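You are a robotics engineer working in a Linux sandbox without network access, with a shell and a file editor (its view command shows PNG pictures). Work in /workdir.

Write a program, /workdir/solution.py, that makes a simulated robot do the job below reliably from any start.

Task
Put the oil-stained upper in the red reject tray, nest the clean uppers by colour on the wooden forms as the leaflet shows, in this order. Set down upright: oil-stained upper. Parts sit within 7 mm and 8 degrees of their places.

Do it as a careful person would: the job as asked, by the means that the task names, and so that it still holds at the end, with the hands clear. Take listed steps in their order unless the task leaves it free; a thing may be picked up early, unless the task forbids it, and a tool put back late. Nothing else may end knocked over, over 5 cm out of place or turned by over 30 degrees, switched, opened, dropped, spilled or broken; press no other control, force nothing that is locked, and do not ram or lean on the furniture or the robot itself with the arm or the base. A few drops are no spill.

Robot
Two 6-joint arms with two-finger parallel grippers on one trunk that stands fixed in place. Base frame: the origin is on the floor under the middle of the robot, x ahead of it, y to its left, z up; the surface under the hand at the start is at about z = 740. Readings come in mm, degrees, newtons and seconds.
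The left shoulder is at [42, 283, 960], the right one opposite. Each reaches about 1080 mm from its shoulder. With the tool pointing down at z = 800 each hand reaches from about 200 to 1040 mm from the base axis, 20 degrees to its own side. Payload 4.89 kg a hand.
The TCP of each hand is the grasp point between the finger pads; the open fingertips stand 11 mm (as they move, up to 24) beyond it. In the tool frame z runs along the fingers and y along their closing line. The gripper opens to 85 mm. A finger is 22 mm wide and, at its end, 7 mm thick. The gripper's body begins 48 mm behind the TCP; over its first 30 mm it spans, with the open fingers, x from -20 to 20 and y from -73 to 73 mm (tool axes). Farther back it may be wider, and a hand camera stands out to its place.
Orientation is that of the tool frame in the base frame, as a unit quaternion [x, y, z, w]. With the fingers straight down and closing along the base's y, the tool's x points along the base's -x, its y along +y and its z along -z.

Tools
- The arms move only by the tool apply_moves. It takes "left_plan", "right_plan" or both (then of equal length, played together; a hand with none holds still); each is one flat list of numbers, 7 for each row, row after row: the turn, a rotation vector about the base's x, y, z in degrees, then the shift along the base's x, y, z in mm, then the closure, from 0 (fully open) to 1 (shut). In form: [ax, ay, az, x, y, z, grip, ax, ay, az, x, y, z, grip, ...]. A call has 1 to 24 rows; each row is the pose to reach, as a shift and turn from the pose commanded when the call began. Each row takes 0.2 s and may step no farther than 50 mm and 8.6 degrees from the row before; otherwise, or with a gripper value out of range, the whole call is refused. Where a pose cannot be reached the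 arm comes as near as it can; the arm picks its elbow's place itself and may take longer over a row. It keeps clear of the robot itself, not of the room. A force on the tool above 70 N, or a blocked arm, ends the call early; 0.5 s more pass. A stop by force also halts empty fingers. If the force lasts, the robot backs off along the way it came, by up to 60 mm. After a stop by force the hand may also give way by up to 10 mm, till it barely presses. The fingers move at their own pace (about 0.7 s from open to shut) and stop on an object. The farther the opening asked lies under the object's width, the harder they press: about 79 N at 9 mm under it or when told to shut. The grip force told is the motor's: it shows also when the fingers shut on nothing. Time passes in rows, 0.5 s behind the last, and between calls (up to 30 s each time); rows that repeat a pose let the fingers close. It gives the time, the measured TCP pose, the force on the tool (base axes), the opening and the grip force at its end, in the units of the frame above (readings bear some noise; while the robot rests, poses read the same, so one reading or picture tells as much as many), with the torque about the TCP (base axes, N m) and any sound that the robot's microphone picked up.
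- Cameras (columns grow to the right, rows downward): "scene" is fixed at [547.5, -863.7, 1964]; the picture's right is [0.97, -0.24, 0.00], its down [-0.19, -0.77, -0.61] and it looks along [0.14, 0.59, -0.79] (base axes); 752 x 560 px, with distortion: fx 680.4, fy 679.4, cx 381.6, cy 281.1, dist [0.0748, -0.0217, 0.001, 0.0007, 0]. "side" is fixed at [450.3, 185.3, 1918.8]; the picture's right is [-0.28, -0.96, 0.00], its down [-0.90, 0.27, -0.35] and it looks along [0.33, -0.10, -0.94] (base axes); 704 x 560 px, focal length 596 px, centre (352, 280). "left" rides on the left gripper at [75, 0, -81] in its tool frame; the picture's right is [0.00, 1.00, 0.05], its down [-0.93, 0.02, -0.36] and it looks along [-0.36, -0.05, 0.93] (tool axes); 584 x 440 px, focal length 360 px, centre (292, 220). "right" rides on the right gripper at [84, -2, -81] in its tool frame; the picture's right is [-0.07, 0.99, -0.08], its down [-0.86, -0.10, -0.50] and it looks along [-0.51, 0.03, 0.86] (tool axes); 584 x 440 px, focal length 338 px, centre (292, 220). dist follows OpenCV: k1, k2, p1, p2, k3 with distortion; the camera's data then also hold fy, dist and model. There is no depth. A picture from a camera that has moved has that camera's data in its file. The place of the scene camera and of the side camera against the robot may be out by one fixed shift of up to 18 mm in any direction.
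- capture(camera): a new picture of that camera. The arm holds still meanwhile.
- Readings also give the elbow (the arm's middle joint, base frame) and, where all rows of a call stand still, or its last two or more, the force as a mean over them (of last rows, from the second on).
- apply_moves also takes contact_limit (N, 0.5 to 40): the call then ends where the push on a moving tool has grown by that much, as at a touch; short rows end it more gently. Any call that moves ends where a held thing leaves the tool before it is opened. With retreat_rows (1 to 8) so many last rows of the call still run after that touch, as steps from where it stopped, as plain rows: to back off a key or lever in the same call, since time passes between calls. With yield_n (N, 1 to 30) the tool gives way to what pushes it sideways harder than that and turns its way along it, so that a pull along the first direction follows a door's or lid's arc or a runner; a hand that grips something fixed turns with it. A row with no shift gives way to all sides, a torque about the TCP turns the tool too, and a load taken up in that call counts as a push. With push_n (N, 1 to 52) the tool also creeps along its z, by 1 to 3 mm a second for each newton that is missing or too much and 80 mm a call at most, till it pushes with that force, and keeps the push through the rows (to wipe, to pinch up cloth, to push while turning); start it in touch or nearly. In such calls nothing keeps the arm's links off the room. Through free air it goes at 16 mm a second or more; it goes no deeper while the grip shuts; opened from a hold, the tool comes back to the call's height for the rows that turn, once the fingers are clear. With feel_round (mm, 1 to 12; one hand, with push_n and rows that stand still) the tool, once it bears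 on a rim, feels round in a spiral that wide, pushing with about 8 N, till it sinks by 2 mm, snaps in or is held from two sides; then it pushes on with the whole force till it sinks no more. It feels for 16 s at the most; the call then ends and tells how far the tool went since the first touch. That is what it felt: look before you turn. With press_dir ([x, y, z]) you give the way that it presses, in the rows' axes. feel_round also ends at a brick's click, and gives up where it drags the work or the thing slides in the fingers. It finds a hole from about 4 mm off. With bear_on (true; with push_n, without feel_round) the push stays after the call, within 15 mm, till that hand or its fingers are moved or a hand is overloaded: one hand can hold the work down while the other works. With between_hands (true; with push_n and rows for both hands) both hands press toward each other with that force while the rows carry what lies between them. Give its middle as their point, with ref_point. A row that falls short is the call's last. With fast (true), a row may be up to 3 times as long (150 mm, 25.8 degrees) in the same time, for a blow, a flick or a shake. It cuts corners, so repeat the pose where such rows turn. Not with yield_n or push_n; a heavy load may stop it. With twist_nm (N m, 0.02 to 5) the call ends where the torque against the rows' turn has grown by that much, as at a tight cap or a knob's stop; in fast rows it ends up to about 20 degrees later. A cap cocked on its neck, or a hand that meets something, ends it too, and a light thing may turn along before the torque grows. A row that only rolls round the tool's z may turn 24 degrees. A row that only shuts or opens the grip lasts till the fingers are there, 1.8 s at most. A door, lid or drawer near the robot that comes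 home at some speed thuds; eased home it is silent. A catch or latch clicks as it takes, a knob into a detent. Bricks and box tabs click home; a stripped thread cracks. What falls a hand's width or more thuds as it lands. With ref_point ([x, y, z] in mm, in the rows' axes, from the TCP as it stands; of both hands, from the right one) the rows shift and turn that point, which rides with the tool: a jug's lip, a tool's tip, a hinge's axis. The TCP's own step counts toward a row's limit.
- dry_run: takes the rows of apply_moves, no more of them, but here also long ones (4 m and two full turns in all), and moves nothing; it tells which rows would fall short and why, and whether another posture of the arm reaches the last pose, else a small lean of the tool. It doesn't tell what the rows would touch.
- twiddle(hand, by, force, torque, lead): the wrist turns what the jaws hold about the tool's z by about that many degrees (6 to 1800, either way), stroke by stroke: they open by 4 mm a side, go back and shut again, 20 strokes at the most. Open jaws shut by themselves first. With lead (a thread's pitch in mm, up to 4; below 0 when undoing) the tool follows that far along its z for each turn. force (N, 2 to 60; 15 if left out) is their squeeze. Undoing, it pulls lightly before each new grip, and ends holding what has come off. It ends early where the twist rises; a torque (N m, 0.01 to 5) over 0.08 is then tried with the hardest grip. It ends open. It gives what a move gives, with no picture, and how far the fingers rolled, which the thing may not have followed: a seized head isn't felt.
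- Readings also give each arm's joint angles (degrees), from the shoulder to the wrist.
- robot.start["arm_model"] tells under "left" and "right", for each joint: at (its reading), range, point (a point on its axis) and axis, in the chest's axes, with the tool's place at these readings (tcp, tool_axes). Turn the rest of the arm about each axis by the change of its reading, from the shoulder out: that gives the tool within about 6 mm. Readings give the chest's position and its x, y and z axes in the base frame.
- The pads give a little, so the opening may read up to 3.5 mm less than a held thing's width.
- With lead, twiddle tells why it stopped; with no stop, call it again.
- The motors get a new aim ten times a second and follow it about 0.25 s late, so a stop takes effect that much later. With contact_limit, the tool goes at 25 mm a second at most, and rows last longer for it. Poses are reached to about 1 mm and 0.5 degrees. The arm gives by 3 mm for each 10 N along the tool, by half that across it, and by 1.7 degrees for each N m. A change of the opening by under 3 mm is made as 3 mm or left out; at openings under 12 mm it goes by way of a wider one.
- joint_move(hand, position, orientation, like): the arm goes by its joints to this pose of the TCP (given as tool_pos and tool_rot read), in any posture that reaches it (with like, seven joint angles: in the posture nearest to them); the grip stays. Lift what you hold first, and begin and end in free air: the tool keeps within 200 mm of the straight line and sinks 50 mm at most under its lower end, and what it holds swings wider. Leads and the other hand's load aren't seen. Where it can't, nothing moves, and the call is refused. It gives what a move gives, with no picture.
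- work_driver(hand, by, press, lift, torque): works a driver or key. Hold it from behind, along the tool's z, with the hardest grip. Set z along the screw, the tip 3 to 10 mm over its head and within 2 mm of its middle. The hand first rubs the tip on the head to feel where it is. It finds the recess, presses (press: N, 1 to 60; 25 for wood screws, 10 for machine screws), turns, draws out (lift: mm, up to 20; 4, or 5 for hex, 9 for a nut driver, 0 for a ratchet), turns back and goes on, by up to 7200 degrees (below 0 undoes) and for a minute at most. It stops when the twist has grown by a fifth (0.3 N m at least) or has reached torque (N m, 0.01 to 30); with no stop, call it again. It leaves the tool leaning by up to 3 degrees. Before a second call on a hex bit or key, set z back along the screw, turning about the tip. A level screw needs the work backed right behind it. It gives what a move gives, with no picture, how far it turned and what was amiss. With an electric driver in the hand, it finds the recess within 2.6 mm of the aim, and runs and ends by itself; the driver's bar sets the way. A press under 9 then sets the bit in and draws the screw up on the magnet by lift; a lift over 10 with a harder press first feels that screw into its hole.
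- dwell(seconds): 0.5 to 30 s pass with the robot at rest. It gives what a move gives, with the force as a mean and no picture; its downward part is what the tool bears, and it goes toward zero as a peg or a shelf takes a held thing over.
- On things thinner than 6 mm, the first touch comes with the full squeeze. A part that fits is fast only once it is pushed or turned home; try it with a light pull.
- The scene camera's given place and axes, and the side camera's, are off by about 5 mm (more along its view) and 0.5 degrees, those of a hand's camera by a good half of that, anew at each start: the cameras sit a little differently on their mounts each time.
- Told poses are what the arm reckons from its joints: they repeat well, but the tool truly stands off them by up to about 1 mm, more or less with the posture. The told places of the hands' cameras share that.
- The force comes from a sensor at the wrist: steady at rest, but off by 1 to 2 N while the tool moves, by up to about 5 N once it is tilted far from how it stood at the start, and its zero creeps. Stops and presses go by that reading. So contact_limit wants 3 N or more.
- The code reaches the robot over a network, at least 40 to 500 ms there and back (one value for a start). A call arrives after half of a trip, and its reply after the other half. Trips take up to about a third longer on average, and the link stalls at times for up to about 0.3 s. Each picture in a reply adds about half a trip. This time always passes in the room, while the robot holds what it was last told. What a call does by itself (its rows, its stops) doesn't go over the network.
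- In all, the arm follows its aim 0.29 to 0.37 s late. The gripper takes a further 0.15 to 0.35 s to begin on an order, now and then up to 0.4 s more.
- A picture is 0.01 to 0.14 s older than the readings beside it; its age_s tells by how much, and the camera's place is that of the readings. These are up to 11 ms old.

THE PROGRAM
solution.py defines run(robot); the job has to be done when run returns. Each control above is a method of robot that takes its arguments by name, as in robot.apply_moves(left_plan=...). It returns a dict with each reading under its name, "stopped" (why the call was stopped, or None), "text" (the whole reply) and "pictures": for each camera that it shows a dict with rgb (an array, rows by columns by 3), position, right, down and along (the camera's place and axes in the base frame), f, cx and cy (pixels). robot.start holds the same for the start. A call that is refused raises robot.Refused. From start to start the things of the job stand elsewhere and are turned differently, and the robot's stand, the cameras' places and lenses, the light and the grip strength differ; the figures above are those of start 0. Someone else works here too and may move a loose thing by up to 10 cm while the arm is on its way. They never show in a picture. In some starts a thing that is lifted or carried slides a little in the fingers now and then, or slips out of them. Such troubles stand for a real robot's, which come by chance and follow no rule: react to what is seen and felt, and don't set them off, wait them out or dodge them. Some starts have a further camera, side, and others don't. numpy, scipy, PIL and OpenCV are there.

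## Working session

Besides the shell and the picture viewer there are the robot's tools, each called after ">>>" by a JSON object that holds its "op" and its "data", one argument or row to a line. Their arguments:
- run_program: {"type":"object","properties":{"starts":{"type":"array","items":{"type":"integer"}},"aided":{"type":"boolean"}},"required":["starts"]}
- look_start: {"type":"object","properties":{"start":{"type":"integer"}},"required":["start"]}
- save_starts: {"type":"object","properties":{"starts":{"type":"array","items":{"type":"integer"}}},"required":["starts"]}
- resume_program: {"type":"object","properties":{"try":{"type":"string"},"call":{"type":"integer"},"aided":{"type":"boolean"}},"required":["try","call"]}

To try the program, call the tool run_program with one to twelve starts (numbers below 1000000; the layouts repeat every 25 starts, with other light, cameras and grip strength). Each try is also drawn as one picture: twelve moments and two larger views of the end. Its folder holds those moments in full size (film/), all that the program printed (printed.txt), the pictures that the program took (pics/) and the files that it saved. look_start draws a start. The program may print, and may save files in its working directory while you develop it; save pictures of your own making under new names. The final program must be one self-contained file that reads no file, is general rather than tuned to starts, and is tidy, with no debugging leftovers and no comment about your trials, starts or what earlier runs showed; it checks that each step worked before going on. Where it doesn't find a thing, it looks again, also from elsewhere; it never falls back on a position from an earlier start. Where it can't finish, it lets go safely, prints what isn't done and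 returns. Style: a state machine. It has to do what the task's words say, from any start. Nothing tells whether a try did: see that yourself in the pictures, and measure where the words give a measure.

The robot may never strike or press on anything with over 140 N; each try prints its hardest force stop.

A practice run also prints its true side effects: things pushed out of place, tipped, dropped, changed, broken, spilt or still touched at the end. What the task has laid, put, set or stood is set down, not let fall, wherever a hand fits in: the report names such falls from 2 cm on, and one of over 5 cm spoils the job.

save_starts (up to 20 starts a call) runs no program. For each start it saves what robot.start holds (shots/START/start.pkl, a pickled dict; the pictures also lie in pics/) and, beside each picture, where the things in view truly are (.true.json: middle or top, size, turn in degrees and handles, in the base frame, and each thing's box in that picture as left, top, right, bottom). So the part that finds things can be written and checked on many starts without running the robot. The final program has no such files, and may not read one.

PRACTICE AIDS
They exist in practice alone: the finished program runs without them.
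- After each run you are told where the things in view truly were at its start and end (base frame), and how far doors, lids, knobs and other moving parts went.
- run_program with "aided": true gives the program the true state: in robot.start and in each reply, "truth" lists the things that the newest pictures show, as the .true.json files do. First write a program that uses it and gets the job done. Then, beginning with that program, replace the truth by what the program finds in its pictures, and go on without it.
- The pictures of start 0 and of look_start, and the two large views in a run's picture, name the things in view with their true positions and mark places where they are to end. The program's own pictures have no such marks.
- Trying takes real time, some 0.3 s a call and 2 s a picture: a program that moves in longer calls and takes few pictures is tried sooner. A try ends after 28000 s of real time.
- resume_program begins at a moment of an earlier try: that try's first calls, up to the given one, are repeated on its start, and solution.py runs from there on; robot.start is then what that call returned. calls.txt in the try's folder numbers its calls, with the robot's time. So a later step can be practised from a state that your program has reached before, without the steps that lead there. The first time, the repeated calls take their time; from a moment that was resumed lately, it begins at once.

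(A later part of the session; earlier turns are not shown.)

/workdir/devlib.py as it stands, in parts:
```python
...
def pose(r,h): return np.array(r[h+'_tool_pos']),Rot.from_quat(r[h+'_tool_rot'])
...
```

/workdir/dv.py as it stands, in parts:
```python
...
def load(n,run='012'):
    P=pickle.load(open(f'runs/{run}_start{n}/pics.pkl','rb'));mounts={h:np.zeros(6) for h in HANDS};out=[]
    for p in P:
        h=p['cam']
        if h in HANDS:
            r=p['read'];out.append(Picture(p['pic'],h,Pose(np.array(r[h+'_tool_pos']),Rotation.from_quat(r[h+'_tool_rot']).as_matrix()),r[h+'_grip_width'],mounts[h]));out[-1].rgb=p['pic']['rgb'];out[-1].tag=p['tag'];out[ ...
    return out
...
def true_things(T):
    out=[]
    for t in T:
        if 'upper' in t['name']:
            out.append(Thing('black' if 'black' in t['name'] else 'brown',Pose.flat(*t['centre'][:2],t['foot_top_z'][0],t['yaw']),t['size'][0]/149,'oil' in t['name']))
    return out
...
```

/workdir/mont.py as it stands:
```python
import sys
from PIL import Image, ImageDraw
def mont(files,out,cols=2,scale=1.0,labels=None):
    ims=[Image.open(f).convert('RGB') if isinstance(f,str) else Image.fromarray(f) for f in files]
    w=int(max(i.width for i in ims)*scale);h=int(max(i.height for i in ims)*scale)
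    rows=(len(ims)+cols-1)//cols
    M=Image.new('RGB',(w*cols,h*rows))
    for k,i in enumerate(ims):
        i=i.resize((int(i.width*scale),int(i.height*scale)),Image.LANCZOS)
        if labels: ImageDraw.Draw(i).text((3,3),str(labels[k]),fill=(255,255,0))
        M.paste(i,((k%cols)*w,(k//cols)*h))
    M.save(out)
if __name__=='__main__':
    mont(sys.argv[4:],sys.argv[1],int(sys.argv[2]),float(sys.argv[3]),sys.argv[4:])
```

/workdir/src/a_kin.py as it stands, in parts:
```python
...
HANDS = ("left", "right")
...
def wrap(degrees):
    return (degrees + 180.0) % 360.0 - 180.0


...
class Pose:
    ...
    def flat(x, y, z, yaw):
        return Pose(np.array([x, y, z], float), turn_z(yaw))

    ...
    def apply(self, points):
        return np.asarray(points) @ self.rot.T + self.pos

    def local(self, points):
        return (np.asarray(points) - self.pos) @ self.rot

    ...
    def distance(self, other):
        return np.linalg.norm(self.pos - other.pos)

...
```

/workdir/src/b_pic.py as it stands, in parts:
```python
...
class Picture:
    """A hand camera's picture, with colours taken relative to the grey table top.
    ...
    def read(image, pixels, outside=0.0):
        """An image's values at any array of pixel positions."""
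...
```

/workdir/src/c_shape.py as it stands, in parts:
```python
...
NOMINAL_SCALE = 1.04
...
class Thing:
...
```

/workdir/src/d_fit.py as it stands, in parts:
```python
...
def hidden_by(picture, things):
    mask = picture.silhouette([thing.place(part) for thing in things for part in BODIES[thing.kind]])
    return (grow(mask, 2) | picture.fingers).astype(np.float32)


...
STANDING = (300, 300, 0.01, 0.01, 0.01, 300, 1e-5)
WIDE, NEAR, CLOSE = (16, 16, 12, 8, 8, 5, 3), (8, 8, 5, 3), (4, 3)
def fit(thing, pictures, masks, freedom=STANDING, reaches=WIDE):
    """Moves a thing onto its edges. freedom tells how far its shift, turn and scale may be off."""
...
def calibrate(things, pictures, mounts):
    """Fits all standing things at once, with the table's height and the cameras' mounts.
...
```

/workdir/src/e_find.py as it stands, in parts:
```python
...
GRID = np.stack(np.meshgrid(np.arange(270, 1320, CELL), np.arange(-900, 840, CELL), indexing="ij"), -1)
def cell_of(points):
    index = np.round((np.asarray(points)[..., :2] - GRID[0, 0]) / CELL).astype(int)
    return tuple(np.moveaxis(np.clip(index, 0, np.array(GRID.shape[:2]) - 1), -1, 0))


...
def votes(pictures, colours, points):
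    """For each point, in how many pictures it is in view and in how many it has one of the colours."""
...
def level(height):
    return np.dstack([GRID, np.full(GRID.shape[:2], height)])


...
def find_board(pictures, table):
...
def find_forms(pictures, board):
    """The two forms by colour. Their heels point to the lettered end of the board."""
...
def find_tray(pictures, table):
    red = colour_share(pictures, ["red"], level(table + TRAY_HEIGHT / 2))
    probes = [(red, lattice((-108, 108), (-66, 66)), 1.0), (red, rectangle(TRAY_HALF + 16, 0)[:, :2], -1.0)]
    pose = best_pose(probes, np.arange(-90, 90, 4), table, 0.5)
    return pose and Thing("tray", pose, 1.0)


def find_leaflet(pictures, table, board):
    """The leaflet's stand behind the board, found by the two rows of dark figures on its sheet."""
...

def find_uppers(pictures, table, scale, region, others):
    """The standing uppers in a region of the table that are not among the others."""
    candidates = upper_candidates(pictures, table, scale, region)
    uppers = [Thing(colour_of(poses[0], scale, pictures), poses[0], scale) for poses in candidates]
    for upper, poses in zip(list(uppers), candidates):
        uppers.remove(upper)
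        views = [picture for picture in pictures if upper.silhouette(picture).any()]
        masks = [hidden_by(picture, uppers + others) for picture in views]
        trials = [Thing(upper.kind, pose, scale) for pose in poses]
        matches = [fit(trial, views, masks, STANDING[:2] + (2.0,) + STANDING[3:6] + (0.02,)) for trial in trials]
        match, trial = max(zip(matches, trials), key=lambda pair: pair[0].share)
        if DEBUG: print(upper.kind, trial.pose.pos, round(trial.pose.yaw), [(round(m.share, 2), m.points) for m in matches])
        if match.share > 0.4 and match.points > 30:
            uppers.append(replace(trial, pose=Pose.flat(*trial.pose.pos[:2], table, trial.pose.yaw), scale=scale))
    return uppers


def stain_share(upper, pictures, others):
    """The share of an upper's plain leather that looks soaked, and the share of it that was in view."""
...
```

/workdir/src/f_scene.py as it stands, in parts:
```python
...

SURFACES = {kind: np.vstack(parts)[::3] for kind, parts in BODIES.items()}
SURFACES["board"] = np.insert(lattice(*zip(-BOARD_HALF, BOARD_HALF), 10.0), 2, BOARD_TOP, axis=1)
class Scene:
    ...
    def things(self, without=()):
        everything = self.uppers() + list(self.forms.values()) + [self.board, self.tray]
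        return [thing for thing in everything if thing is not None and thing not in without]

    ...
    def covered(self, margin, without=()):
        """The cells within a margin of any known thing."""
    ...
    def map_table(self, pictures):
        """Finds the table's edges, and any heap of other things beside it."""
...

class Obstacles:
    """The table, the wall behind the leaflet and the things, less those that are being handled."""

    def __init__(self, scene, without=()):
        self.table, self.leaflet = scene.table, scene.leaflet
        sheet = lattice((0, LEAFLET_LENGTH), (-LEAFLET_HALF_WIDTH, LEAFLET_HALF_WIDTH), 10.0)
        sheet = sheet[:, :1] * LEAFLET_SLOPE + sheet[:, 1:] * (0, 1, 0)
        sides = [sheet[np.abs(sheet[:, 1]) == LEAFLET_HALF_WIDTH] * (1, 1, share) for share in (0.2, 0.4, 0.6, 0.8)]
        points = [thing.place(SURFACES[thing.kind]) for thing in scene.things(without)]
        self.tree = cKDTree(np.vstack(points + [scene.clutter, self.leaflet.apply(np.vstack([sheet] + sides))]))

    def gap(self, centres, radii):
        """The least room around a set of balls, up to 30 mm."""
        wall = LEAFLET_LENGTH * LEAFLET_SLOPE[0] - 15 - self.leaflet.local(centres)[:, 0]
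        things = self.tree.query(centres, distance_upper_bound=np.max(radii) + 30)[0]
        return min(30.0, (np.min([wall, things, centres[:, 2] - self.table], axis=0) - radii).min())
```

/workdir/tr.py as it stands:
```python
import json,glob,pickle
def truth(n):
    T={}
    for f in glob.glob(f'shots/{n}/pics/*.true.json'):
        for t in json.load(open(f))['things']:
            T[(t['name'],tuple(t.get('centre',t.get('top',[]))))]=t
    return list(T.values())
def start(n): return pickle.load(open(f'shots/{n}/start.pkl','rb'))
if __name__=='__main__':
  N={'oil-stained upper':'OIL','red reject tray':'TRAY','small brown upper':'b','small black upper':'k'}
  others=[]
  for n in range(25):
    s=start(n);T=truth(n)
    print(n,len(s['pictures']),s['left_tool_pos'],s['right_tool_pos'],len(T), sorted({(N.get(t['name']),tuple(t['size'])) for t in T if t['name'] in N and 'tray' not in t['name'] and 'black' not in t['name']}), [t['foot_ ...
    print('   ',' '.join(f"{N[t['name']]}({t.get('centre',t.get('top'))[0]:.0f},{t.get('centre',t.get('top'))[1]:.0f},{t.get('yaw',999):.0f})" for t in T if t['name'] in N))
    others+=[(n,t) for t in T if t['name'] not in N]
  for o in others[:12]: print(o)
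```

>>> {"op": "run_program", "data": {
  "starts": [111,112,113,114,115,116,117,118,119,120,122,123]
}}

```text
start 111: the program ran to its end; ended at 63 s after 32 calls; force stops 0; side effects: none; picture: runs/013_start111/film.png
truly, at the start (base frame, mm): oil-stained upper middle [930.0, 467.0, 789.0], turned -11.0 degrees; red reject tray top [812.0, -378.0, 743.0], turned 119.0 degrees; small brown upper middle [684.0, -13.0, 791.0], turned -20.0 degrees; small brown upper middle [613.0, 241.0, 791.0], turned -39.0 degrees; small brown upper middle [889.0, -89.0, 791.0], turned -169.0 degrees; small brown upper middle [808.0, 300.0, 791.0], turned -5.0 degrees; small brown upper middle [781.0, 587.0, 791.0], turned 113.0 degrees; small black upper middle [702.0, -225.0, 791.0], turned 169.0 degrees; small black upper middle [587.0, 584.0, 791.0], turned 33.0 degrees; small black upper middle [669.0, 417.0, 791.0], turned 14.0 degrees; small black upper middle [1059.0, -213.0, 791.0], turned 4.0 degrees
truly, at the end (base frame, mm): oil-stained upper middle [930.0, 467.0, 789.0], turned -11.0 degrees; red reject tray top [812.0, -378.0, 743.0], turned 119.0 degrees; small brown upper middle [684.0, -13.0, 791.0], turned -20.0 degrees; small brown upper middle [613.0, 241.0, 791.0], turned -39.0 degrees; small brown upper middle [889.0, -89.0, 791.0], turned -169.0 degrees; small brown upper middle [808.0, 300.0, 791.0], turned -5.0 degrees; small brown upper middle [781.0, 587.0, 791.0], turned 113.0 degrees; small black upper middle [702.0, -225.0, 791.0], turned 169.0 degrees; small black upper middle [587.0, 584.0, 791.0], turned 33.0 degrees; small black upper middle [669.0, 417.0, 791.0], turned 14.0 degrees; small black upper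 middle [1059.0, -213.0, 791.0], turned 4.0 degrees
truly, parts that move: light switch rocker turns from -7 (shut) to 7 (open) degrees: 7 at the start, 7 to 7 on the way, 7 at the end

start 112: the program ran to its end; ended at 54 s after 32 calls; force stops 0; side effects: none; picture: runs/013_start112/film.png
truly, at the start (base frame, mm): oil-stained upper middle [570.0, 273.0, 797.0], turned -167.0 degrees; red reject tray top [785.0, -518.0, 749.0], turned 88.0 degrees; small brown upper middle [817.0, 188.0, 794.0], turned 21.0 degrees; small brown upper middle [730.0, -333.0, 794.0], turned 172.0 degrees; small brown upper middle [1017.0, -305.0, 794.0], turned -14.0 degrees; small brown upper middle [524.0, -132.0, 794.0], turned -32.0 degrees; small brown upper middle [580.0, 125.0, 794.0], turned -143.0 degrees; small black upper middle [795.0, 350.0, 794.0], turned 21.0 degrees; small black upper middle [608.0, 468.0, 794.0], turned 111.0 degrees; small black upper middle [864.0, -175.0, 794.0], turned 175.0 degrees; small black upper middle [898.0, 505.0, 794.0], turned -96.0 degrees
truly, at the end (base frame, mm): oil-stained upper middle [570.0, 273.0, 797.0], turned -167.0 degrees; red reject tray top [785.0, -518.0, 749.0], turned 88.0 degrees; small brown upper middle [817.0, 188.0, 794.0], turned 21.0 degrees; small brown upper middle [730.0, -333.0, 794.0], turned 172.0 degrees; small brown upper middle [1017.0, -305.0, 794.0], turned -14.0 degrees; small brown upper middle [524.0, -132.0, 794.0], turned -32.0 degrees; small brown upper middle [580.0, 125.0, 794.0], turned -143.0 degrees; small black upper middle [795.0, 350.0, 794.0], turned 21.0 degrees; small black upper middle [608.0, 468.0, 794.0], turned 111.0 degrees; small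 black upper middle [864.0, -175.0, 794.0], turned 175.0 degrees; small black upper middle [898.0, 505.0, 794.0], turned -96.0 degrees
truly, parts that move: light switch rocker turns from -7 (shut) to 7 (open) degrees: 7 at the start, 7 to 7 on the way, 7 at the end

start 113: the program ran to its end; ended at 55 s after 32 calls; force stops 0; side effects: none; picture: runs/013_start113/film.png
truly, at the start (base frame, mm): oil-stained upper middle [931.0, -412.0, 796.0], turned -180.0 degrees; red reject tray top [715.0, -566.0, 751.0], turned 97.0 degrees; small brown upper middle [609.0, -432.0, 797.0], turned 170.0 degrees; small brown upper middle [615.0, 387.0, 797.0], turned 60.0 degrees; small brown upper middle [796.0, -292.0, 797.0], turned -1.0 degrees; small brown upper middle [619.0, -219.0, 797.0], turned 83.0 degrees; small brown upper middle [894.0, 384.0, 797.0], turned -63.0 degrees; small black upper middle [543.0, 225.0, 797.0], turned 160.0 degrees; small black upper middle [802.0, 84.0, 797.0], turned 10.0 degrees; small black upper middle [920.0, 238.0, 797.0], turned 179.0 degrees; small black upper middle [603.0, 3.0, 797.0], turned -110.0 degrees
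truly, at the end (base frame, mm): oil-stained upper middle [931.0, -412.0, 796.0], turned -180.0 degrees; red reject tray top [715.0, -566.0, 751.0], turned 97.0 degrees; small brown upper middle [609.0, -432.0, 797.0], turned 170.0 degrees; small brown upper middle [615.0, 387.0, 797.0], turned 60.0 degrees; small brown upper middle [796.0, -292.0, 797.0], turned -1.0 degrees; small brown upper middle [619.0, -219.0, 797.0], turned 83.0 degrees; small brown upper middle [894.0, 384.0, 797.0], turned -63.0 degrees; small black upper middle [543.0, 225.0, 797.0], turned 160.0 degrees; small black upper middle [802.0, 84.0, 797.0], turned 10.0 degrees; small black upper middle [920.0, 238.0, 797.0], turned 179.0 degrees; small black upper middle [603.0, 3.0, 797.0], turned -110.0 degrees
truly, parts that move: light switch rocker turns from -7 (shut) to 7 (open) degrees: 7 at the start, 7 to 7 on the way, 7 at the end

start 114: the program ran to its end; ended at 59 s after 32 calls; force stops 0; side effects: none; picture: runs/013_start114/film.png
truly, at the start (base frame, mm): oil-stained upper middle [1004.0, 311.0, 796.0], turned -155.0 degrees; red reject tray top [531.0, -459.0, 749.0], turned 87.0 degrees; small brown upper middle [506.0, 115.0, 795.0], turned -101.0 degrees; small brown upper middle [620.0, 526.0, 795.0], turned 88.0 degrees; small brown upper middle [834.0, -377.0, 795.0], turned 16.0 degrees; small brown upper middle [800.0, 169.0, 795.0], turned -20.0 degrees; small brown upper middle [1049.0, 471.0, 795.0], turned 140.0 degrees; small black upper middle [785.0, -244.0, 795.0], turned 161.0 degrees; small black upper middle [605.0, -314.0, 795.0], turned 159.0 degrees; small black upper middle [542.0, -95.0, 795.0], turned 25.0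 degrees; small black upper middle [754.0, 353.0, 795.0], turned -41.0 degrees; red reject tray middle [531.0, -459.0, 759.0], turned -93.0 degrees
truly, at the end (base frame, mm): oil-stained upper middle [1004.0, 311.0, 796.0], turned -155.0 degrees; red reject tray top [531.0, -459.0, 749.0], turned 87.0 degrees; small brown upper middle [506.0, 115.0, 795.0], turned -101.0 degrees; small brown upper middle [620.0, 526.0, 795.0], turned 88.0 degrees; small brown upper middle [834.0, -377.0, 795.0], turned 16.0 degrees; small brown upper middle [800.0, 169.0, 795.0], turned -20.0 degrees; small brown upper middle [1049.0, 471.0, 795.0], turned 140.0 degrees; small black upper middle [785.0, -244.0, 795.0], turned 161.0 degrees; small black upper middle [605.0, -314.0, 795.0], turned 159.0 degrees; small black upper middle [542.0, -95.0, 795.0], turned 25.0 degrees; small black upper middle [754.0, 353.0, 795.0], turned -41.0 degrees; orange t-shirt middle [591.0, -696.0, 788.0], its own corners (two of the hem, then the upper outer ends) [[602.0, -602.0, 748.0], [608.0, -710.0, 746.0], [481.0, -592.0, 757.0], [663.0, -641.0, 746.0]], the middle of its top edge [538.0, -798.0, 749.0], 12% lying open; red reject tray middle [531.0, -459.0, 759.0], turned -93.0 degrees

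start 115: the program ran to its end; ended at 52 s after 32 calls; force stops 0; side effects: none; picture: runs/013_start115/film.png
truly, at the start (base frame, mm): oil-stained upper middle [883.0, -46.0, 795.0], turned -5.0 degrees; red reject tray top [639.0, -679.0, 750.0], turned 69.0 degrees; small brown upper middle [643.0, 33.0, 797.0], turned 31.0 degrees; small brown upper middle [582.0, -239.0, 797.0], turned -81.0 degrees; small brown upper middle [857.0, -511.0, 797.0], turned 176.0 degrees; small brown upper middle [981.0, 85.0, 797.0], turned -11.0 degrees; small brown upper middle [774.0, 136.0, 797.0], turned -178.0 degrees; small black upper middle [833.0, 246.0, 797.0], turned -5.0 degrees; small black upper middle [529.0, -409.0, 797.0], turned 148.0 degrees; small black upper middle [1053.0, 218.0, 797.0], turned -43.0 degrees; small black upper middle [790.0, -390.0, 797.0], turned 171.0 degrees; red reject tray middle [639.0, -679.0, 760.0], turned -111.0 degrees
truly, at the end (base frame, mm): oil-stained upper middle [883.0, -46.0, 795.0], turned -5.0 degrees; red reject tray top [639.0, -679.0, 750.0], turned 69.0 degrees; small brown upper middle [643.0, 33.0, 797.0], turned 31.0 degrees; small brown upper middle [582.0, -239.0, 797.0], turned -81.0 degrees; small brown upper middle [857.0, -511.0, 797.0], turned 176.0 degrees; small brown upper middle [981.0, 85.0, 797.0], turned -11.0 degrees; small brown upper middle [774.0, 136.0, 797.0], turned -178.0 degrees; small black upper middle [833.0, 246.0, 797.0], turned -5.0 degrees; small black upper middle [529.0, -409.0, 797.0], turned 148.0 degrees; small black upper middle [1053.0, 218.0, 797.0], turned -43.0 degrees; small black upper middle [790.0, -390.0, 797.0], turned 171.0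 degrees; red reject tray middle [639.0, -679.0, 760.0], turned -111.0 degrees; orange t-shirt middle [583.0, -878.0, 790.0], its own corners (two of the hem, then the upper outer ends) [[597.0, -785.0, 750.0], [599.0, -893.0, 748.0], [476.0, -770.0, 758.0], [657.0, -825.0, 747.0]], the middle of its top edge [526.0, -978.0, 751.0], 12% lying open

start 116: the program ran to its end; ended at 61 s after 32 calls; force stops 0; side effects: none; picture: runs/013_start116/film.png
truly, at the start (base frame, mm): oil-stained upper middle [655.0, 592.0, 795.0], turned 122.0 degrees; red reject tray top [734.0, -387.0, 747.0], turned 82.0 degrees; small brown upper middle [595.0, 182.0, 794.0], turned -129.0 degrees; small brown upper middle [915.0, 600.0, 794.0], turned -179.0 degrees; small brown upper middle [621.0, 374.0, 794.0], turned 5.0 degrees; small brown upper middle [861.0, 428.0, 794.0], turned -14.0 degrees; small brown upper middle [895.0, -226.0, 794.0], turned -10.0 degrees; small black upper middle [826.0, -124.0, 794.0], turned -160.0 degrees; small black upper middle [787.0, 281.0, 794.0], turned -178.0 degrees; small black upper middle [613.0, -197.0, 794.0], turned 61.0 degrees; small black upper middle [582.0, -26.0, 794.0], turned 125.0 degrees; red reject tray middle [734.0, -387.0, 758.0], turned -98.0 degrees
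truly, at the end (base frame, mm): oil-stained upper middle [655.0, 592.0, 795.0], turned 122.0 degrees; red reject tray top [734.0, -387.0, 747.0], turned 82.0 degrees; small brown upper middle [595.0, 182.0, 794.0], turned -129.0 degrees; small brown upper middle [915.0, 600.0, 794.0], turned -179.0 degrees; small brown upper middle [621.0, 374.0, 794.0], turned 5.0 degrees; small brown upper middle [861.0, 428.0, 794.0], turned -14.0 degrees; small brown upper middle [895.0, -226.0, 794.0], turned -10.0 degrees; small black upper middle [826.0, -124.0, 794.0], turned -160.0 degrees; small black upper middle [787.0, 281.0, 794.0], turned -178.0 degrees; small black upper middle [613.0, -197.0, 794.0], turned 61.0 degrees; small black upper middle [582.0, -26.0, 794.0], turned 125.0 degrees

start 117: the program ran to its end; ended at 57 s after 32 calls; force stops 0; side effects: none; picture: runs/013_start117/film.png
truly, at the start (base frame, mm): oil-stained upper middle [571.0, 356.0, 783.0], turned -147.0 degrees; red reject tray top [771.0, -533.0, 738.0], turned 85.0 degrees; small brown upper middle [916.0, -280.0, 786.0], turned -176.0 degrees; small brown upper middle [700.0, -358.0, 786.0], turned -5.0 degrees; small brown upper middle [656.0, -190.0, 786.0], turned -14.0 degrees; small brown upper middle [976.0, 290.0, 786.0], turned -90.0 degrees; small brown upper middle [915.0, 427.0, 786.0], turned 166.0 degrees; small black upper middle [649.0, 10.0, 786.0], turned -171.0 degrees; small black upper middle [893.0, 121.0, 786.0], turned -41.0 degrees; small black upper middle [762.0, 259.0, 786.0], turned -31.0 degrees; small black upper middle [985.0, -435.0, 786.0], turned -19.0 degrees; red reject tray middle [771.0, -533.0, 748.0], turned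 -95.0 degrees
truly, at the end (base frame, mm): oil-stained upper middle [571.0, 356.0, 783.0], turned -147.0 degrees; red reject tray top [771.0, -533.0, 738.0], turned 85.0 degrees; small brown upper middle [916.0, -280.0, 786.0], turned -176.0 degrees; small brown upper middle [700.0, -358.0, 786.0], turned -5.0 degrees; small brown upper middle [656.0, -190.0, 786.0], turned -14.0 degrees; small brown upper middle [976.0, 290.0, 786.0], turned -90.0 degrees; small brown upper middle [915.0, 427.0, 786.0], turned 166.0 degrees; small black upper middle [649.0, 10.0, 786.0], turned -171.0 degrees; small black upper middle [893.0, 121.0, 786.0], turned -41.0 degrees; small black upper middle [762.0, 259.0, 786.0], turned -31.0 degrees; small black upper middle [985.0, -435.0, 786.0], turned -19.0 degrees

start 118: the program ran to its end; ended at 52 s after 32 calls; force stops 0; side effects: none; picture: runs/013_start118/film.png
truly, at the start (base frame, mm): oil-stained upper middle [524.0, -524.0, 783.0], turned -26.0 degrees; red reject tray top [653.0, -690.0, 736.0], turned 75.0 degrees; small brown upper middle [689.0, 172.0, 782.0], turned 11.0 degrees; small brown upper middle [499.0, -197.0, 782.0], turned -49.0 degrees; small brown upper middle [669.0, 319.0, 782.0], turned -153.0 degrees; small brown upper middle [877.0, 140.0, 782.0], turned 9.0 degrees; small brown upper middle [779.0, 1.0, 782.0], turned 4.0 degrees; small black upper middle [790.0, -380.0, 782.0], turned 168.0 degrees; small black upper middle [989.0, 295.0, 782.0], turned 17.0 degrees; small black upper middle [593.0, -5.0, 782.0], turned 65.0 degrees; small black upper middle [821.0, -537.0, 782.0], turned 5.0 degrees; red reject tray middle [653.0, -690.0, 747.0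], turned -105.0 degrees
truly, at the end (base frame, mm): oil-stained upper middle [524.0, -524.0, 783.0], turned -26.0 degrees; red reject tray top [653.0, -690.0, 736.0], turned 75.0 degrees; small brown upper middle [689.0, 172.0, 782.0], turned 11.0 degrees; small brown upper middle [499.0, -197.0, 782.0], turned -49.0 degrees; small brown upper middle [669.0, 319.0, 782.0], turned -153.0 degrees; small brown upper middle [877.0, 140.0, 782.0], turned 9.0 degrees; small brown upper middle [779.0, 1.0, 782.0], turned 4.0 degrees; small black upper middle [790.0, -380.0, 782.0], turned 168.0 degrees; small black upper middle [989.0, 295.0, 782.0], turned 17.0 degrees; small black upper middle [593.0, -5.0, 782.0], turned 65.0 degrees; small black upper middle [821.0, -537.0, 782.0], turned 5.0 degrees

start 119: the program ran to its end; ended at 55 s after 32 calls; force stops 0; side effects: none; picture: runs/013_start119/film.png
truly, at the start (base frame, mm): oil-stained upper middle [839.0, 28.0, 795.0], turned -169.0 degrees; red reject tray top [734.0, -631.0, 750.0], turned 87.0 degrees; small brown upper middle [533.0, -460.0, 796.0], turned -143.0 degrees; small brown upper middle [520.0, -237.0, 796.0], turned -165.0 degrees; small brown upper middle [980.0, 310.0, 796.0], turned -160.0 degrees; small brown upper middle [864.0, 175.0, 796.0], turned -21.0 degrees; small brown upper middle [590.0, -18.0, 796.0], turned -170.0 degrees; small black upper middle [614.0, 338.0, 796.0], turned -15.0 degrees; small black upper middle [775.0, -327.0, 796.0], turned -9.0 degrees; small black upper middle [565.0, 174.0, 796.0], turned -13.0 degrees; small black upper middle [808.0, -467.0, 796.0], turned 0.0 degrees; red reject tray middle [734.0, -631.0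, 760.0], turned -93.0 degrees; orange t-shirt middle [621.0, -847.0, 789.0], its own corners (two of the hem, then the upper outer ends) [[625.0, -753.0, 749.0], [639.0, -860.0, 747.0], [504.0, -751.0, 758.0], [689.0, -786.0, 747.0]], the middle of its top edge [576.0, -952.0, 750.0], 12% lying open
truly, at the end (base frame, mm): oil-stained upper middle [839.0, 28.0, 795.0], turned -169.0 degrees; red reject tray top [734.0, -631.0, 750.0], turned 87.0 degrees; small brown upper middle [533.0, -460.0, 796.0], turned -143.0 degrees; small brown upper middle [520.0, -237.0, 796.0], turned -165.0 degrees; small brown upper middle [980.0, 310.0, 796.0], turned -160.0 degrees; small brown upper middle [864.0, 175.0, 796.0], turned -21.0 degrees; small brown upper middle [590.0, -18.0, 796.0], turned -170.0 degrees; small black upper middle [614.0, 338.0, 796.0], turned -15.0 degrees; small black upper middle [775.0, -327.0, 796.0], turned -9.0 degrees; small black upper middle [565.0, 174.0, 796.0], turned -13.0 degrees; small black upper middle [808.0, -467.0, 796.0], turned 0.0 degrees; orange t-shirt middle [621.0, -847.0, 789.0], its own corners (two of the hem, then the upper outer ends) [[625.0, -753.0, 749.0], [639.0, -860.0, 747.0], [504.0, -751.0, 758.0], [689.0, -786.0, 747.0]], the middle of its top edge [576.0, -952.0, 750.0], 12% lying open
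truly, parts that move: light switch rocker turns from -7 (shut) to 7 (open) degrees: 7 at the start, 7 to 7 on the way, 7 at the end

start 120: the program ran to its end; ended at 57 s after 32 calls; force stops 0; side effects: none; picture: runs/013_start120/film.png
truly, at the start (base frame, mm): oil-stained upper middle [947.0, 299.0, 796.0], turned -6.0 degrees; red reject tray top [789.0, -508.0, 747.0], turned 95.0 degrees; small brown upper middle [681.0, -172.0, 792.0], turned -9.0 degrees; small brown upper middle [711.0, 437.0, 792.0], turned -2.0 degrees; small brown upper middle [966.0, -355.0, 792.0], turned 11.0 degrees; small brown upper middle [943.0, 138.0, 792.0], turned 166.0 degrees; small brown upper middle [674.0, -303.0, 792.0], turned -48.0 degrees; small black upper middle [683.0, 109.0, 792.0], turned 90.0 degrees; small black upper middle [939.0, 490.0, 792.0], turned -60.0 degrees; small black upper middle [757.0, 273.0, 792.0], turned -56.0 degrees; small black upper middle [915.0, -215.0, 792.0], turned -13.0 degrees
truly, at the end (base frame, mm): oil-stained upper middle [947.0, 299.0, 796.0], turned -6.0 degrees; red reject tray top [789.0, -508.0, 747.0], turned 95.0 degrees; small brown upper middle [681.0, -172.0, 792.0], turned -9.0 degrees; small brown upper middle [711.0, 437.0, 792.0], turned -2.0 degrees; small brown upper middle [966.0, -355.0, 792.0], turned 11.0 degrees; small brown upper middle [943.0, 138.0, 792.0], turned 166.0 degrees; small brown upper middle [674.0, -303.0, 792.0], turned -48.0 degrees; small black upper middle [683.0, 109.0, 792.0], turned 90.0 degrees; small black upper middle [939.0, 490.0, 792.0], turned -60.0 degrees; small black upper middle [757.0, 273.0, 792.0], turned -56.0 degrees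; small black upper middle [915.0, -215.0, 792.0], turned -13.0 degrees

start 122: the program ran to its end; ended at 50 s after 32 calls; force stops 0; side effects: none; picture: runs/013_start122/film.png
truly, at the start (base frame, mm): oil-stained upper middle [617.0, -376.0, 790.0], turned 3.0 degrees; red reject tray top [749.0, -520.0, 742.0], turned 93.0 degrees; small brown upper middle [611.0, -151.0, 789.0], turned 152.0 degrees; small brown upper middle [438.0, 366.0, 789.0], turned 126.0 degrees; small brown upper middle [1015.0, -325.0, 789.0], turned -179.0 degrees; small brown upper middle [783.0, 337.0, 789.0], turned -5.0 degrees; small brown upper middle [873.0, 511.0, 789.0], turned -26.0 degrees; small black upper middle [637.0, 130.0, 789.0], turned -143.0 degrees; small black upper middle [793.0, 186.0, 789.0], turned -7.0 degrees; small black upper middle [605.0, 253.0, 789.0], turned 7.0 degrees; small black upper middle [848.0, -210.0, 789.0], turned 177.0 degrees
truly, at the end (base frame, mm): oil-stained upper middle [617.0, -376.0, 790.0], turned 3.0 degrees; red reject tray top [749.0, -520.0, 742.0], turned 93.0 degrees; small brown upper middle [611.0, -151.0, 789.0], turned 152.0 degrees; small brown upper middle [438.0, 366.0, 789.0], turned 126.0 degrees; small brown upper middle [1015.0, -325.0, 789.0], turned -179.0 degrees; small brown upper middle [783.0, 337.0, 789.0], turned -5.0 degrees; small brown upper middle [873.0, 511.0, 789.0], turned -26.0 degrees; small black upper middle [637.0, 130.0, 789.0], turned -143.0 degrees; small black upper middle [793.0, 186.0, 789.0], turned -7.0 degrees; small black upper middle [605.0, 253.0, 789.0], turned 7.0 degrees; small black upper middle [848.0, -210.0, 789.0], turned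 177.0 degrees
truly, parts that move: light switch rocker turns from -7 (shut) to 7 (open) degrees: 7 at the start, 7 to 7 on the way, 7 at the end

start 123: the program ran to its end; ended at 52 s after 32 calls; force stops 0; side effects: none; picture: runs/013_start123/film.png
truly, at the start (base frame, mm): oil-stained upper middle [621.0, 135.0, 786.0], turned -39.0 degrees; red reject tray top [594.0, -635.0, 738.0], turned 89.0 degrees; small brown upper middle [568.0, -89.0, 784.0], turned 161.0 degrees; small brown upper middle [608.0, 309.0, 784.0], turned -177.0 degrees; small brown upper middle [775.0, -371.0, 784.0], turned -35.0 degrees; small brown upper middle [586.0, -308.0, 784.0], turned 111.0 degrees; small brown upper middle [881.0, -524.0, 784.0], turned -19.0 degrees; small black upper middle [914.0, 123.0, 784.0], turned 0.0 degrees; small black upper middle [831.0, -2.0, 784.0], turned -21.0 degrees; small black upper middle [566.0, -477.0, 784.0], turned -24.0 degrees; small black upper middle [839.0, 327.0, 784.0], turned -65.0 degrees; red reject tray middle [594.0, -635.0, 749.0], turned -91.0 degrees
truly, at the end (base frame, mm): oil-stained upper middle [621.0, 135.0, 786.0], turned -39.0 degrees; red reject tray top [594.0, -635.0, 738.0], turned 89.0 degrees; small brown upper middle [568.0, -89.0, 784.0], turned 161.0 degrees; small brown upper middle [608.0, 309.0, 784.0], turned -177.0 degrees; small brown upper middle [775.0, -371.0, 784.0], turned -35.0 degrees; small brown upper middle [586.0, -308.0, 784.0], turned 111.0 degrees; small brown upper middle [881.0, -524.0, 784.0], turned -19.0 degrees; small black upper middle [914.0, 123.0, 784.0], turned 0.0 degrees; small black upper middle [831.0, -2.0, 784.0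], turned -21.0 degrees; small black upper middle [566.0, -477.0, 784.0], turned -24.0 degrees; small black upper middle [839.0, 327.0, 784.0], turned -65.0 degrees; red reject tray middle [594.0, -635.0, 749.0], turned -91.0 degrees
truly, parts that move: light switch rocker turns from -7 (shut) to 7 (open) degrees: 7 at the start, 7 to 7 on the way, 7 at the end
```

```bash
cd /workdir && python3 - <<'EOF'
s=open('src/e_find.py').read()
s=s.replace("def find_uppers(pictures, table, scale, region, others):","def find_uppers(pictures, table, scale, region, others, least_share):").replace("if match.share > 0.4 and match.points > 30:","if match.share > least_share and match.points > 40:")
open('src/e_find.py','w').write(s)
s=open('src/f_scene.py').read()
s=s.replace('''

class Obstacles:''','''
    def refit(self, thing, pictures, freedom=STANDING, reaches=WIDE, beside=()):
        """A copy of a thing fitted to the pictures, and how well it matches."""
        others = self.things([thing]) + list(beside)
        trial = replace(thing)
        return trial, fit(trial, pictures, [hidden_by(picture, others) for picture in pictures], freedom, reaches)

    def stain(self, upper, pictures):
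        return stain_share(upper, pictures, self.things([upper]))

    def refresh(self, pictures, region):
        """Keeps the loose uppers that are still seen in a region, and adds those that stand there now."""
        for upper in list(self.loose):
            if region[cell_of(upper.pose.pos)]:
                trial, match = self.refit(upper, pictures, STANDING[:6] + (0.02 * upper.stained + 1e-5,), NEAR)
                log('refresh', upper.kind, upper.pose.pos.round(), match)
                if match.share > GOOD_MATCH and upper.pose.tilt < 1:
                    upper.pose, upper.scale = trial.pose, trial.scale
                elif match.points > 40:
                    self.loose.remove(upper)
        region = region & (self.edge_distance > 0) & ~self.covered(20)
        self.loose += find_uppers(pictures, self.table, self.board.scale, region, self.things(), GOOD_MATCH)


def read_scene(pictures, mounts):
    """The scene as the survey shows it, or None if the board, the tray or the leaflet is not found."""
    scene = Scene(TABLE_HEIGHT)
    scene.board, scene.tray = find_board(pictures, scene.table), find_tray(pictures, scene.table)
    if not scene.board or not scene.tray:
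        return None
    grey = votes(pictures, ["table"], level(scene.table))[1] > 0.5
    region = (ndimage.uniform_filter(grey.astype(float), 33) > 0.25) & ~scene.covered(15)
    scene.loose = find_uppers(pictures, scene.table, NOMINAL_SCALE, region, scene.things(), 0.45)
    if len(scene.loose) < 3:
        return None
    scene.table = calibrate(scene.loose + [scene.tray], pictures, mounts)
    rough = scene.board.pose
    fits = []
    for offset in (0, -9, 9):
        scene.board = Thing("board", Pose.flat(*rough.apply((offset, 0, 0))[:2], scene.table, rough.yaw),
                            scene.loose[0].scale)
        fits.append(scene.refit(scene.board, pictures))
    scene.board, match = max(fits, key=lambda pair: pair[1].share)
    scene.leaflet = find_leaflet(pictures, scene.table, scene.board)
    log('board', match, [round(m.share, 2) for _, m in fits])
    if match.share < GOOD_MATCH or not scene.leaflet:
        return None
    scene.forms = find_forms(pictures, scene.board)
    scene.map_table(pictures)
    stains = {upper: scene.stain(upper, pictures)[0] for upper in scene.loose if upper.kind == "brown"}
    log('stains', np.round(sorted(stains.values()), 2))
    for upper, share in stains.items():
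        upper.stained = share > STAINED and share == max(stains.values())
    scene.refresh(pictures, np.ones(GRID.shape[:2], bool))
    scene.table = calibrate([scene.board, scene.tray] + scene.loose, pictures, mounts)
    scene.forms = find_forms(pictures, scene.board)
    return scene


class Obstacles:''')
s=s.replace('''SURFACES = {''','''TABLE_HEIGHT = 740.0    # roughly; the survey measures it
GOOD_MATCH = 0.62
STAINED = 0.05
SURFACES = {''',1)
open('src/f_scene.py','w').write(s)
EOF
cat >> dv.py <<'EOF'
import os
from PIL import Image
def log(*a):
    if VERB: print('  ',*a)
VERB=False
def calls(d): return pickle.load(open(f'{d}/calls.pkl','rb'))
def load2(d,mounts=None):
    mounts=mounts or {h:np.zeros(6) for h in HANDS};out=[]
    for i,(name,kw,r) in enumerate(calls(d)):
        if 'left_tool_pos' in r: rd=r
        if name=='capture' and kw['camera'] in HANDS:
            h=kw['camera'];data=dict(r['pictures'][h]);data['rgb']=np.array(Image.open(f'{d}/pics/{i:03d}_{h}.png').convert('RGB'))
            p=Picture(data,h,Pose(np.array(rd[h+'_tool_pos']),Rotation.from_quat(rd[h+'_tool_rot']).as_matrix()),rd[h+'_grip_width'],mounts[h]);p.rgb=data['rgb'];p.n=i;out.append(p)
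    return out,mounts
NEW=[111,112,113,114,115,116,117,118,119,120,122,123]
def anyload(n):
    if n in NEW:return load2(f'runs/013_start{n}')
    P=load(n);return P,{'left':P[0].mount,'right':P[5].mount}
EOF
cat > t9.py <<'EOF'
import dv
from dv import *
import time,sys
dv.VERB=len(sys.argv)>2
os.makedirs('/tmp/sc',exist_ok=True)
for n in eval(sys.argv[1]):
    P,M=anyload(n);t0=time.time();S=read_scene(P,M)
    T=true_things(tr.truth(n%25));U=S.loose;E=[]
    for u in T:
        v=min(U,key=lambda v:v.pose.distance(u.pose));e=np.hypot(*(v.pose.pos-u.pose.pos)[:2]);a=wrap(v.pose.yaw-u.pose.yaw)
        E.append('%s%s%.1f/%.0f'%('' if v.kind==u.kind else 'KIND','' if v.stained==u.stained else 'STAIN',e,a))
    tt=[x for x in tr.truth(n%25) if 'tray' in x['name']][0]
    print(n,'%.0fs'%(time.time()-t0),len(U),'dz %.1f'%(S.table-T[0].pose.pos[2]),' '.join(E),'| tray',(S.tray.pose.pos-tt['top'])[:2].round(1),'leaf',S.leaflet.local(S.board.pose.pos)[:2].round(),round(S.leaflet.yaw-S.board.pose.yaw),len(S.clutter))
    pickle.dump(S,open(f'/tmp/sc/{n%25}.pkl','wb'))
EOF
(python3 t9.py NEW > /tmp/o1 2>&1 & python3 t9.py SETS > /tmp/o2 2>&1; wait; cat /tmp/o1 /tmp/o2)
```

```text
Traceback (most recent call last):
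  File "/workdir/t9.py", line 7, in <module>
    P,M=anyload(n);t0=time.time();S=read_scene(P,M)
        ~~~~~~~^^^
  File "/workdir/dv.py", line 47, in anyload
    if n in NEW:return load2(f'runs/013_start{n}')
                       ~~~~~^^^^^^^^^^^^^^^^^^^^^^
  File "/workdir/dv.py", line 42, in load2
    h=kw['camera'];data=dict(r['pictures'][h]);data['rgb']=np.array(Image.open(f'{d}/pics/{i:03d}_{h}.png').convert('RGB'))
                                                                    ~~~~~~~~~~^^^^^^^^^^^^^^^^^^^^^^^^^^^^^
FileNotFoundError: [Errno 2] No such file or directory: 'runs/013_start111/pics/004_left.png'
100 10s 10 dz -0.5 4.6/-3 1.5/1 1.9/-1 0.7/0 1.2/-0 2.8/0 0.3/0 0.7/0 1.1/0 0.7/0 | tray [-2.4  0.4] leaf [-161.   26.] 2 1554
101 9s 10 dz 0.5 3.8/-5 1.0/-0 2.6/0 2.2/-0 2.6/-0 1.2/0 1.5/-1 1.5/0 1.9/-1 1.3/0 | tray [-2.7  0.8] leaf [-153.   -5.] 0 1638
102 10s 10 dz -2.0 3.0/-3 1.7/0 1.4/-1 1.9/0 2.3/0 0.5/0 0.9/0 1.4/0 0.7/0 1.3/-0 | tray [-1.7 -0.7] leaf [-154.   -6.] 0 0
103 11s 10 dz 2.0 2.8/-3 1.8/0 2.6/-0 1.1/0 0.8/-0 2.3/0 1.4/-0 1.2/0 2.2/-0 1.8/0 | tray [-2.8  0.5] leaf [-154.   -8.] 0 1792
104 10s 10 dz 2.1 3.0/-4 1.9/1 1.7/-0 0.8/-0 1.3/0 1.8/0 1.7/0 1.7/0 1.0/-0 1.6/-1 | tray [-1.4  0.9] leaf [-159.    6.] 4 355
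105 10s 10 dz 1.3 2.4/-3 0.7/-0 1.8/-0 0.8/-1 0.7/0 0.1/0 0.3/0 1.3/0 0.7/-0 0.8/-1 | tray [-0.3 -0.3] leaf [-154.   16.] 6 1699
106 12s 10 dz 0.3 1.9/-3 0.6/0 0.5/-1 0.3/0 0.6/0 1.3/0 1.4/0 0.6/-0 0.3/0 0.2/-0 | tray [-1.9  0.7] leaf [-164.   14.] 4 1770
107 11s 10 dz 0.7 3.0/-4 0.4/0 1.1/-0 1.0/-0 1.3/0 1.4/0 0.4/0 0.6/-0 1.4/-0 0.6/0 | tray [  0.2 -15.1] leaf [-159.    5.] 4 454
108 11s 10 dz -0.7 4.5/-2 0.8/0 0.7/1 0.3/0 0.7/-0 1.2/1 1.3/-0 0.5/-0 1.7/-0 22.5/-39 | tray [-0.9 -0.7] leaf [-162.    3.] 2 1373
109 10s 10 dz 0.9 4.0/-3 1.0/0 0.7/-0 2.1/-0 1.4/-0 1.1/-0 2.0/-1 1.1/0 1.8/0 1.8/1 | tray [-0.   1.6] leaf [-150.    0.] 2 1048
110 9s 10 dz -0.9 4.3/-2 1.1/-0 1.8/0 0.4/1 0.9/-0 1.7/-1 0.3/0 0.5/-0 0.8/-0 0.4/0 | tray [-1.6  1.9] leaf [-155.    3.] 2 414
121 11s 10 dz -0.1 1.3/-1 2.0/0 0.9/-0 1.6/-0 1.5/-0 1.3/-0 1.0/-0 1.4/-0 1.4/-0 0.5/0 | tray [-0.2 -1.1] leaf [-156.    9.] 4 696
```

```bash
cd /workdir && ls runs/013_start111/pics | tr '\n' ' '; head -8 runs/013_start111/calls.txt; cat runs/013_start1*/log.txt | sort | uniq -c; grep -n capture runs/013_start111/calls.txt | head -20
```

```text
000_left.json 000_left.png 000_right.json 000_right.png 000_scene.json 000_scene.png 000_side.json 000_side.png 005_left.json 005_left.png 007_left.json 007_left.png 010_left.json 010_left.png 012_left.json 012_left.png 015_left.json 015_left.png 017_left.json 017_left.png 020_left.json 020_left.png 024_right.json 024_right.png 026_right.json 026_right.png 029_right.json 029_right.png 031_right.json 031_right.png 034_right.json 034_right.png 036_right.json 036_right.png 039_right.json 039_right.png 1 2.7 s apply_moves
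2 6.3 s apply_moves
3 7.9 s apply_moves
4 8.3 s capture
5 10.7 s apply_moves
6 11.1 s capture
7 14.2 s apply_moves
8 14.6 s capture
    216 True
4:4 8.3 s capture
6:6 11.1 s capture
8:8 14.6 s capture
10:10 18.2 s capture
12:12 23.5 s capture
14:14 27.1 s capture
16:16 30.2 s capture
19:19 36.8 s capture
21:21 40.3 s capture
23:23 43.9 s capture
25:25 47.5 s capture
27:27 52.9 s capture
29:29 56.4 s capture
31:31 59.5 s capture
```

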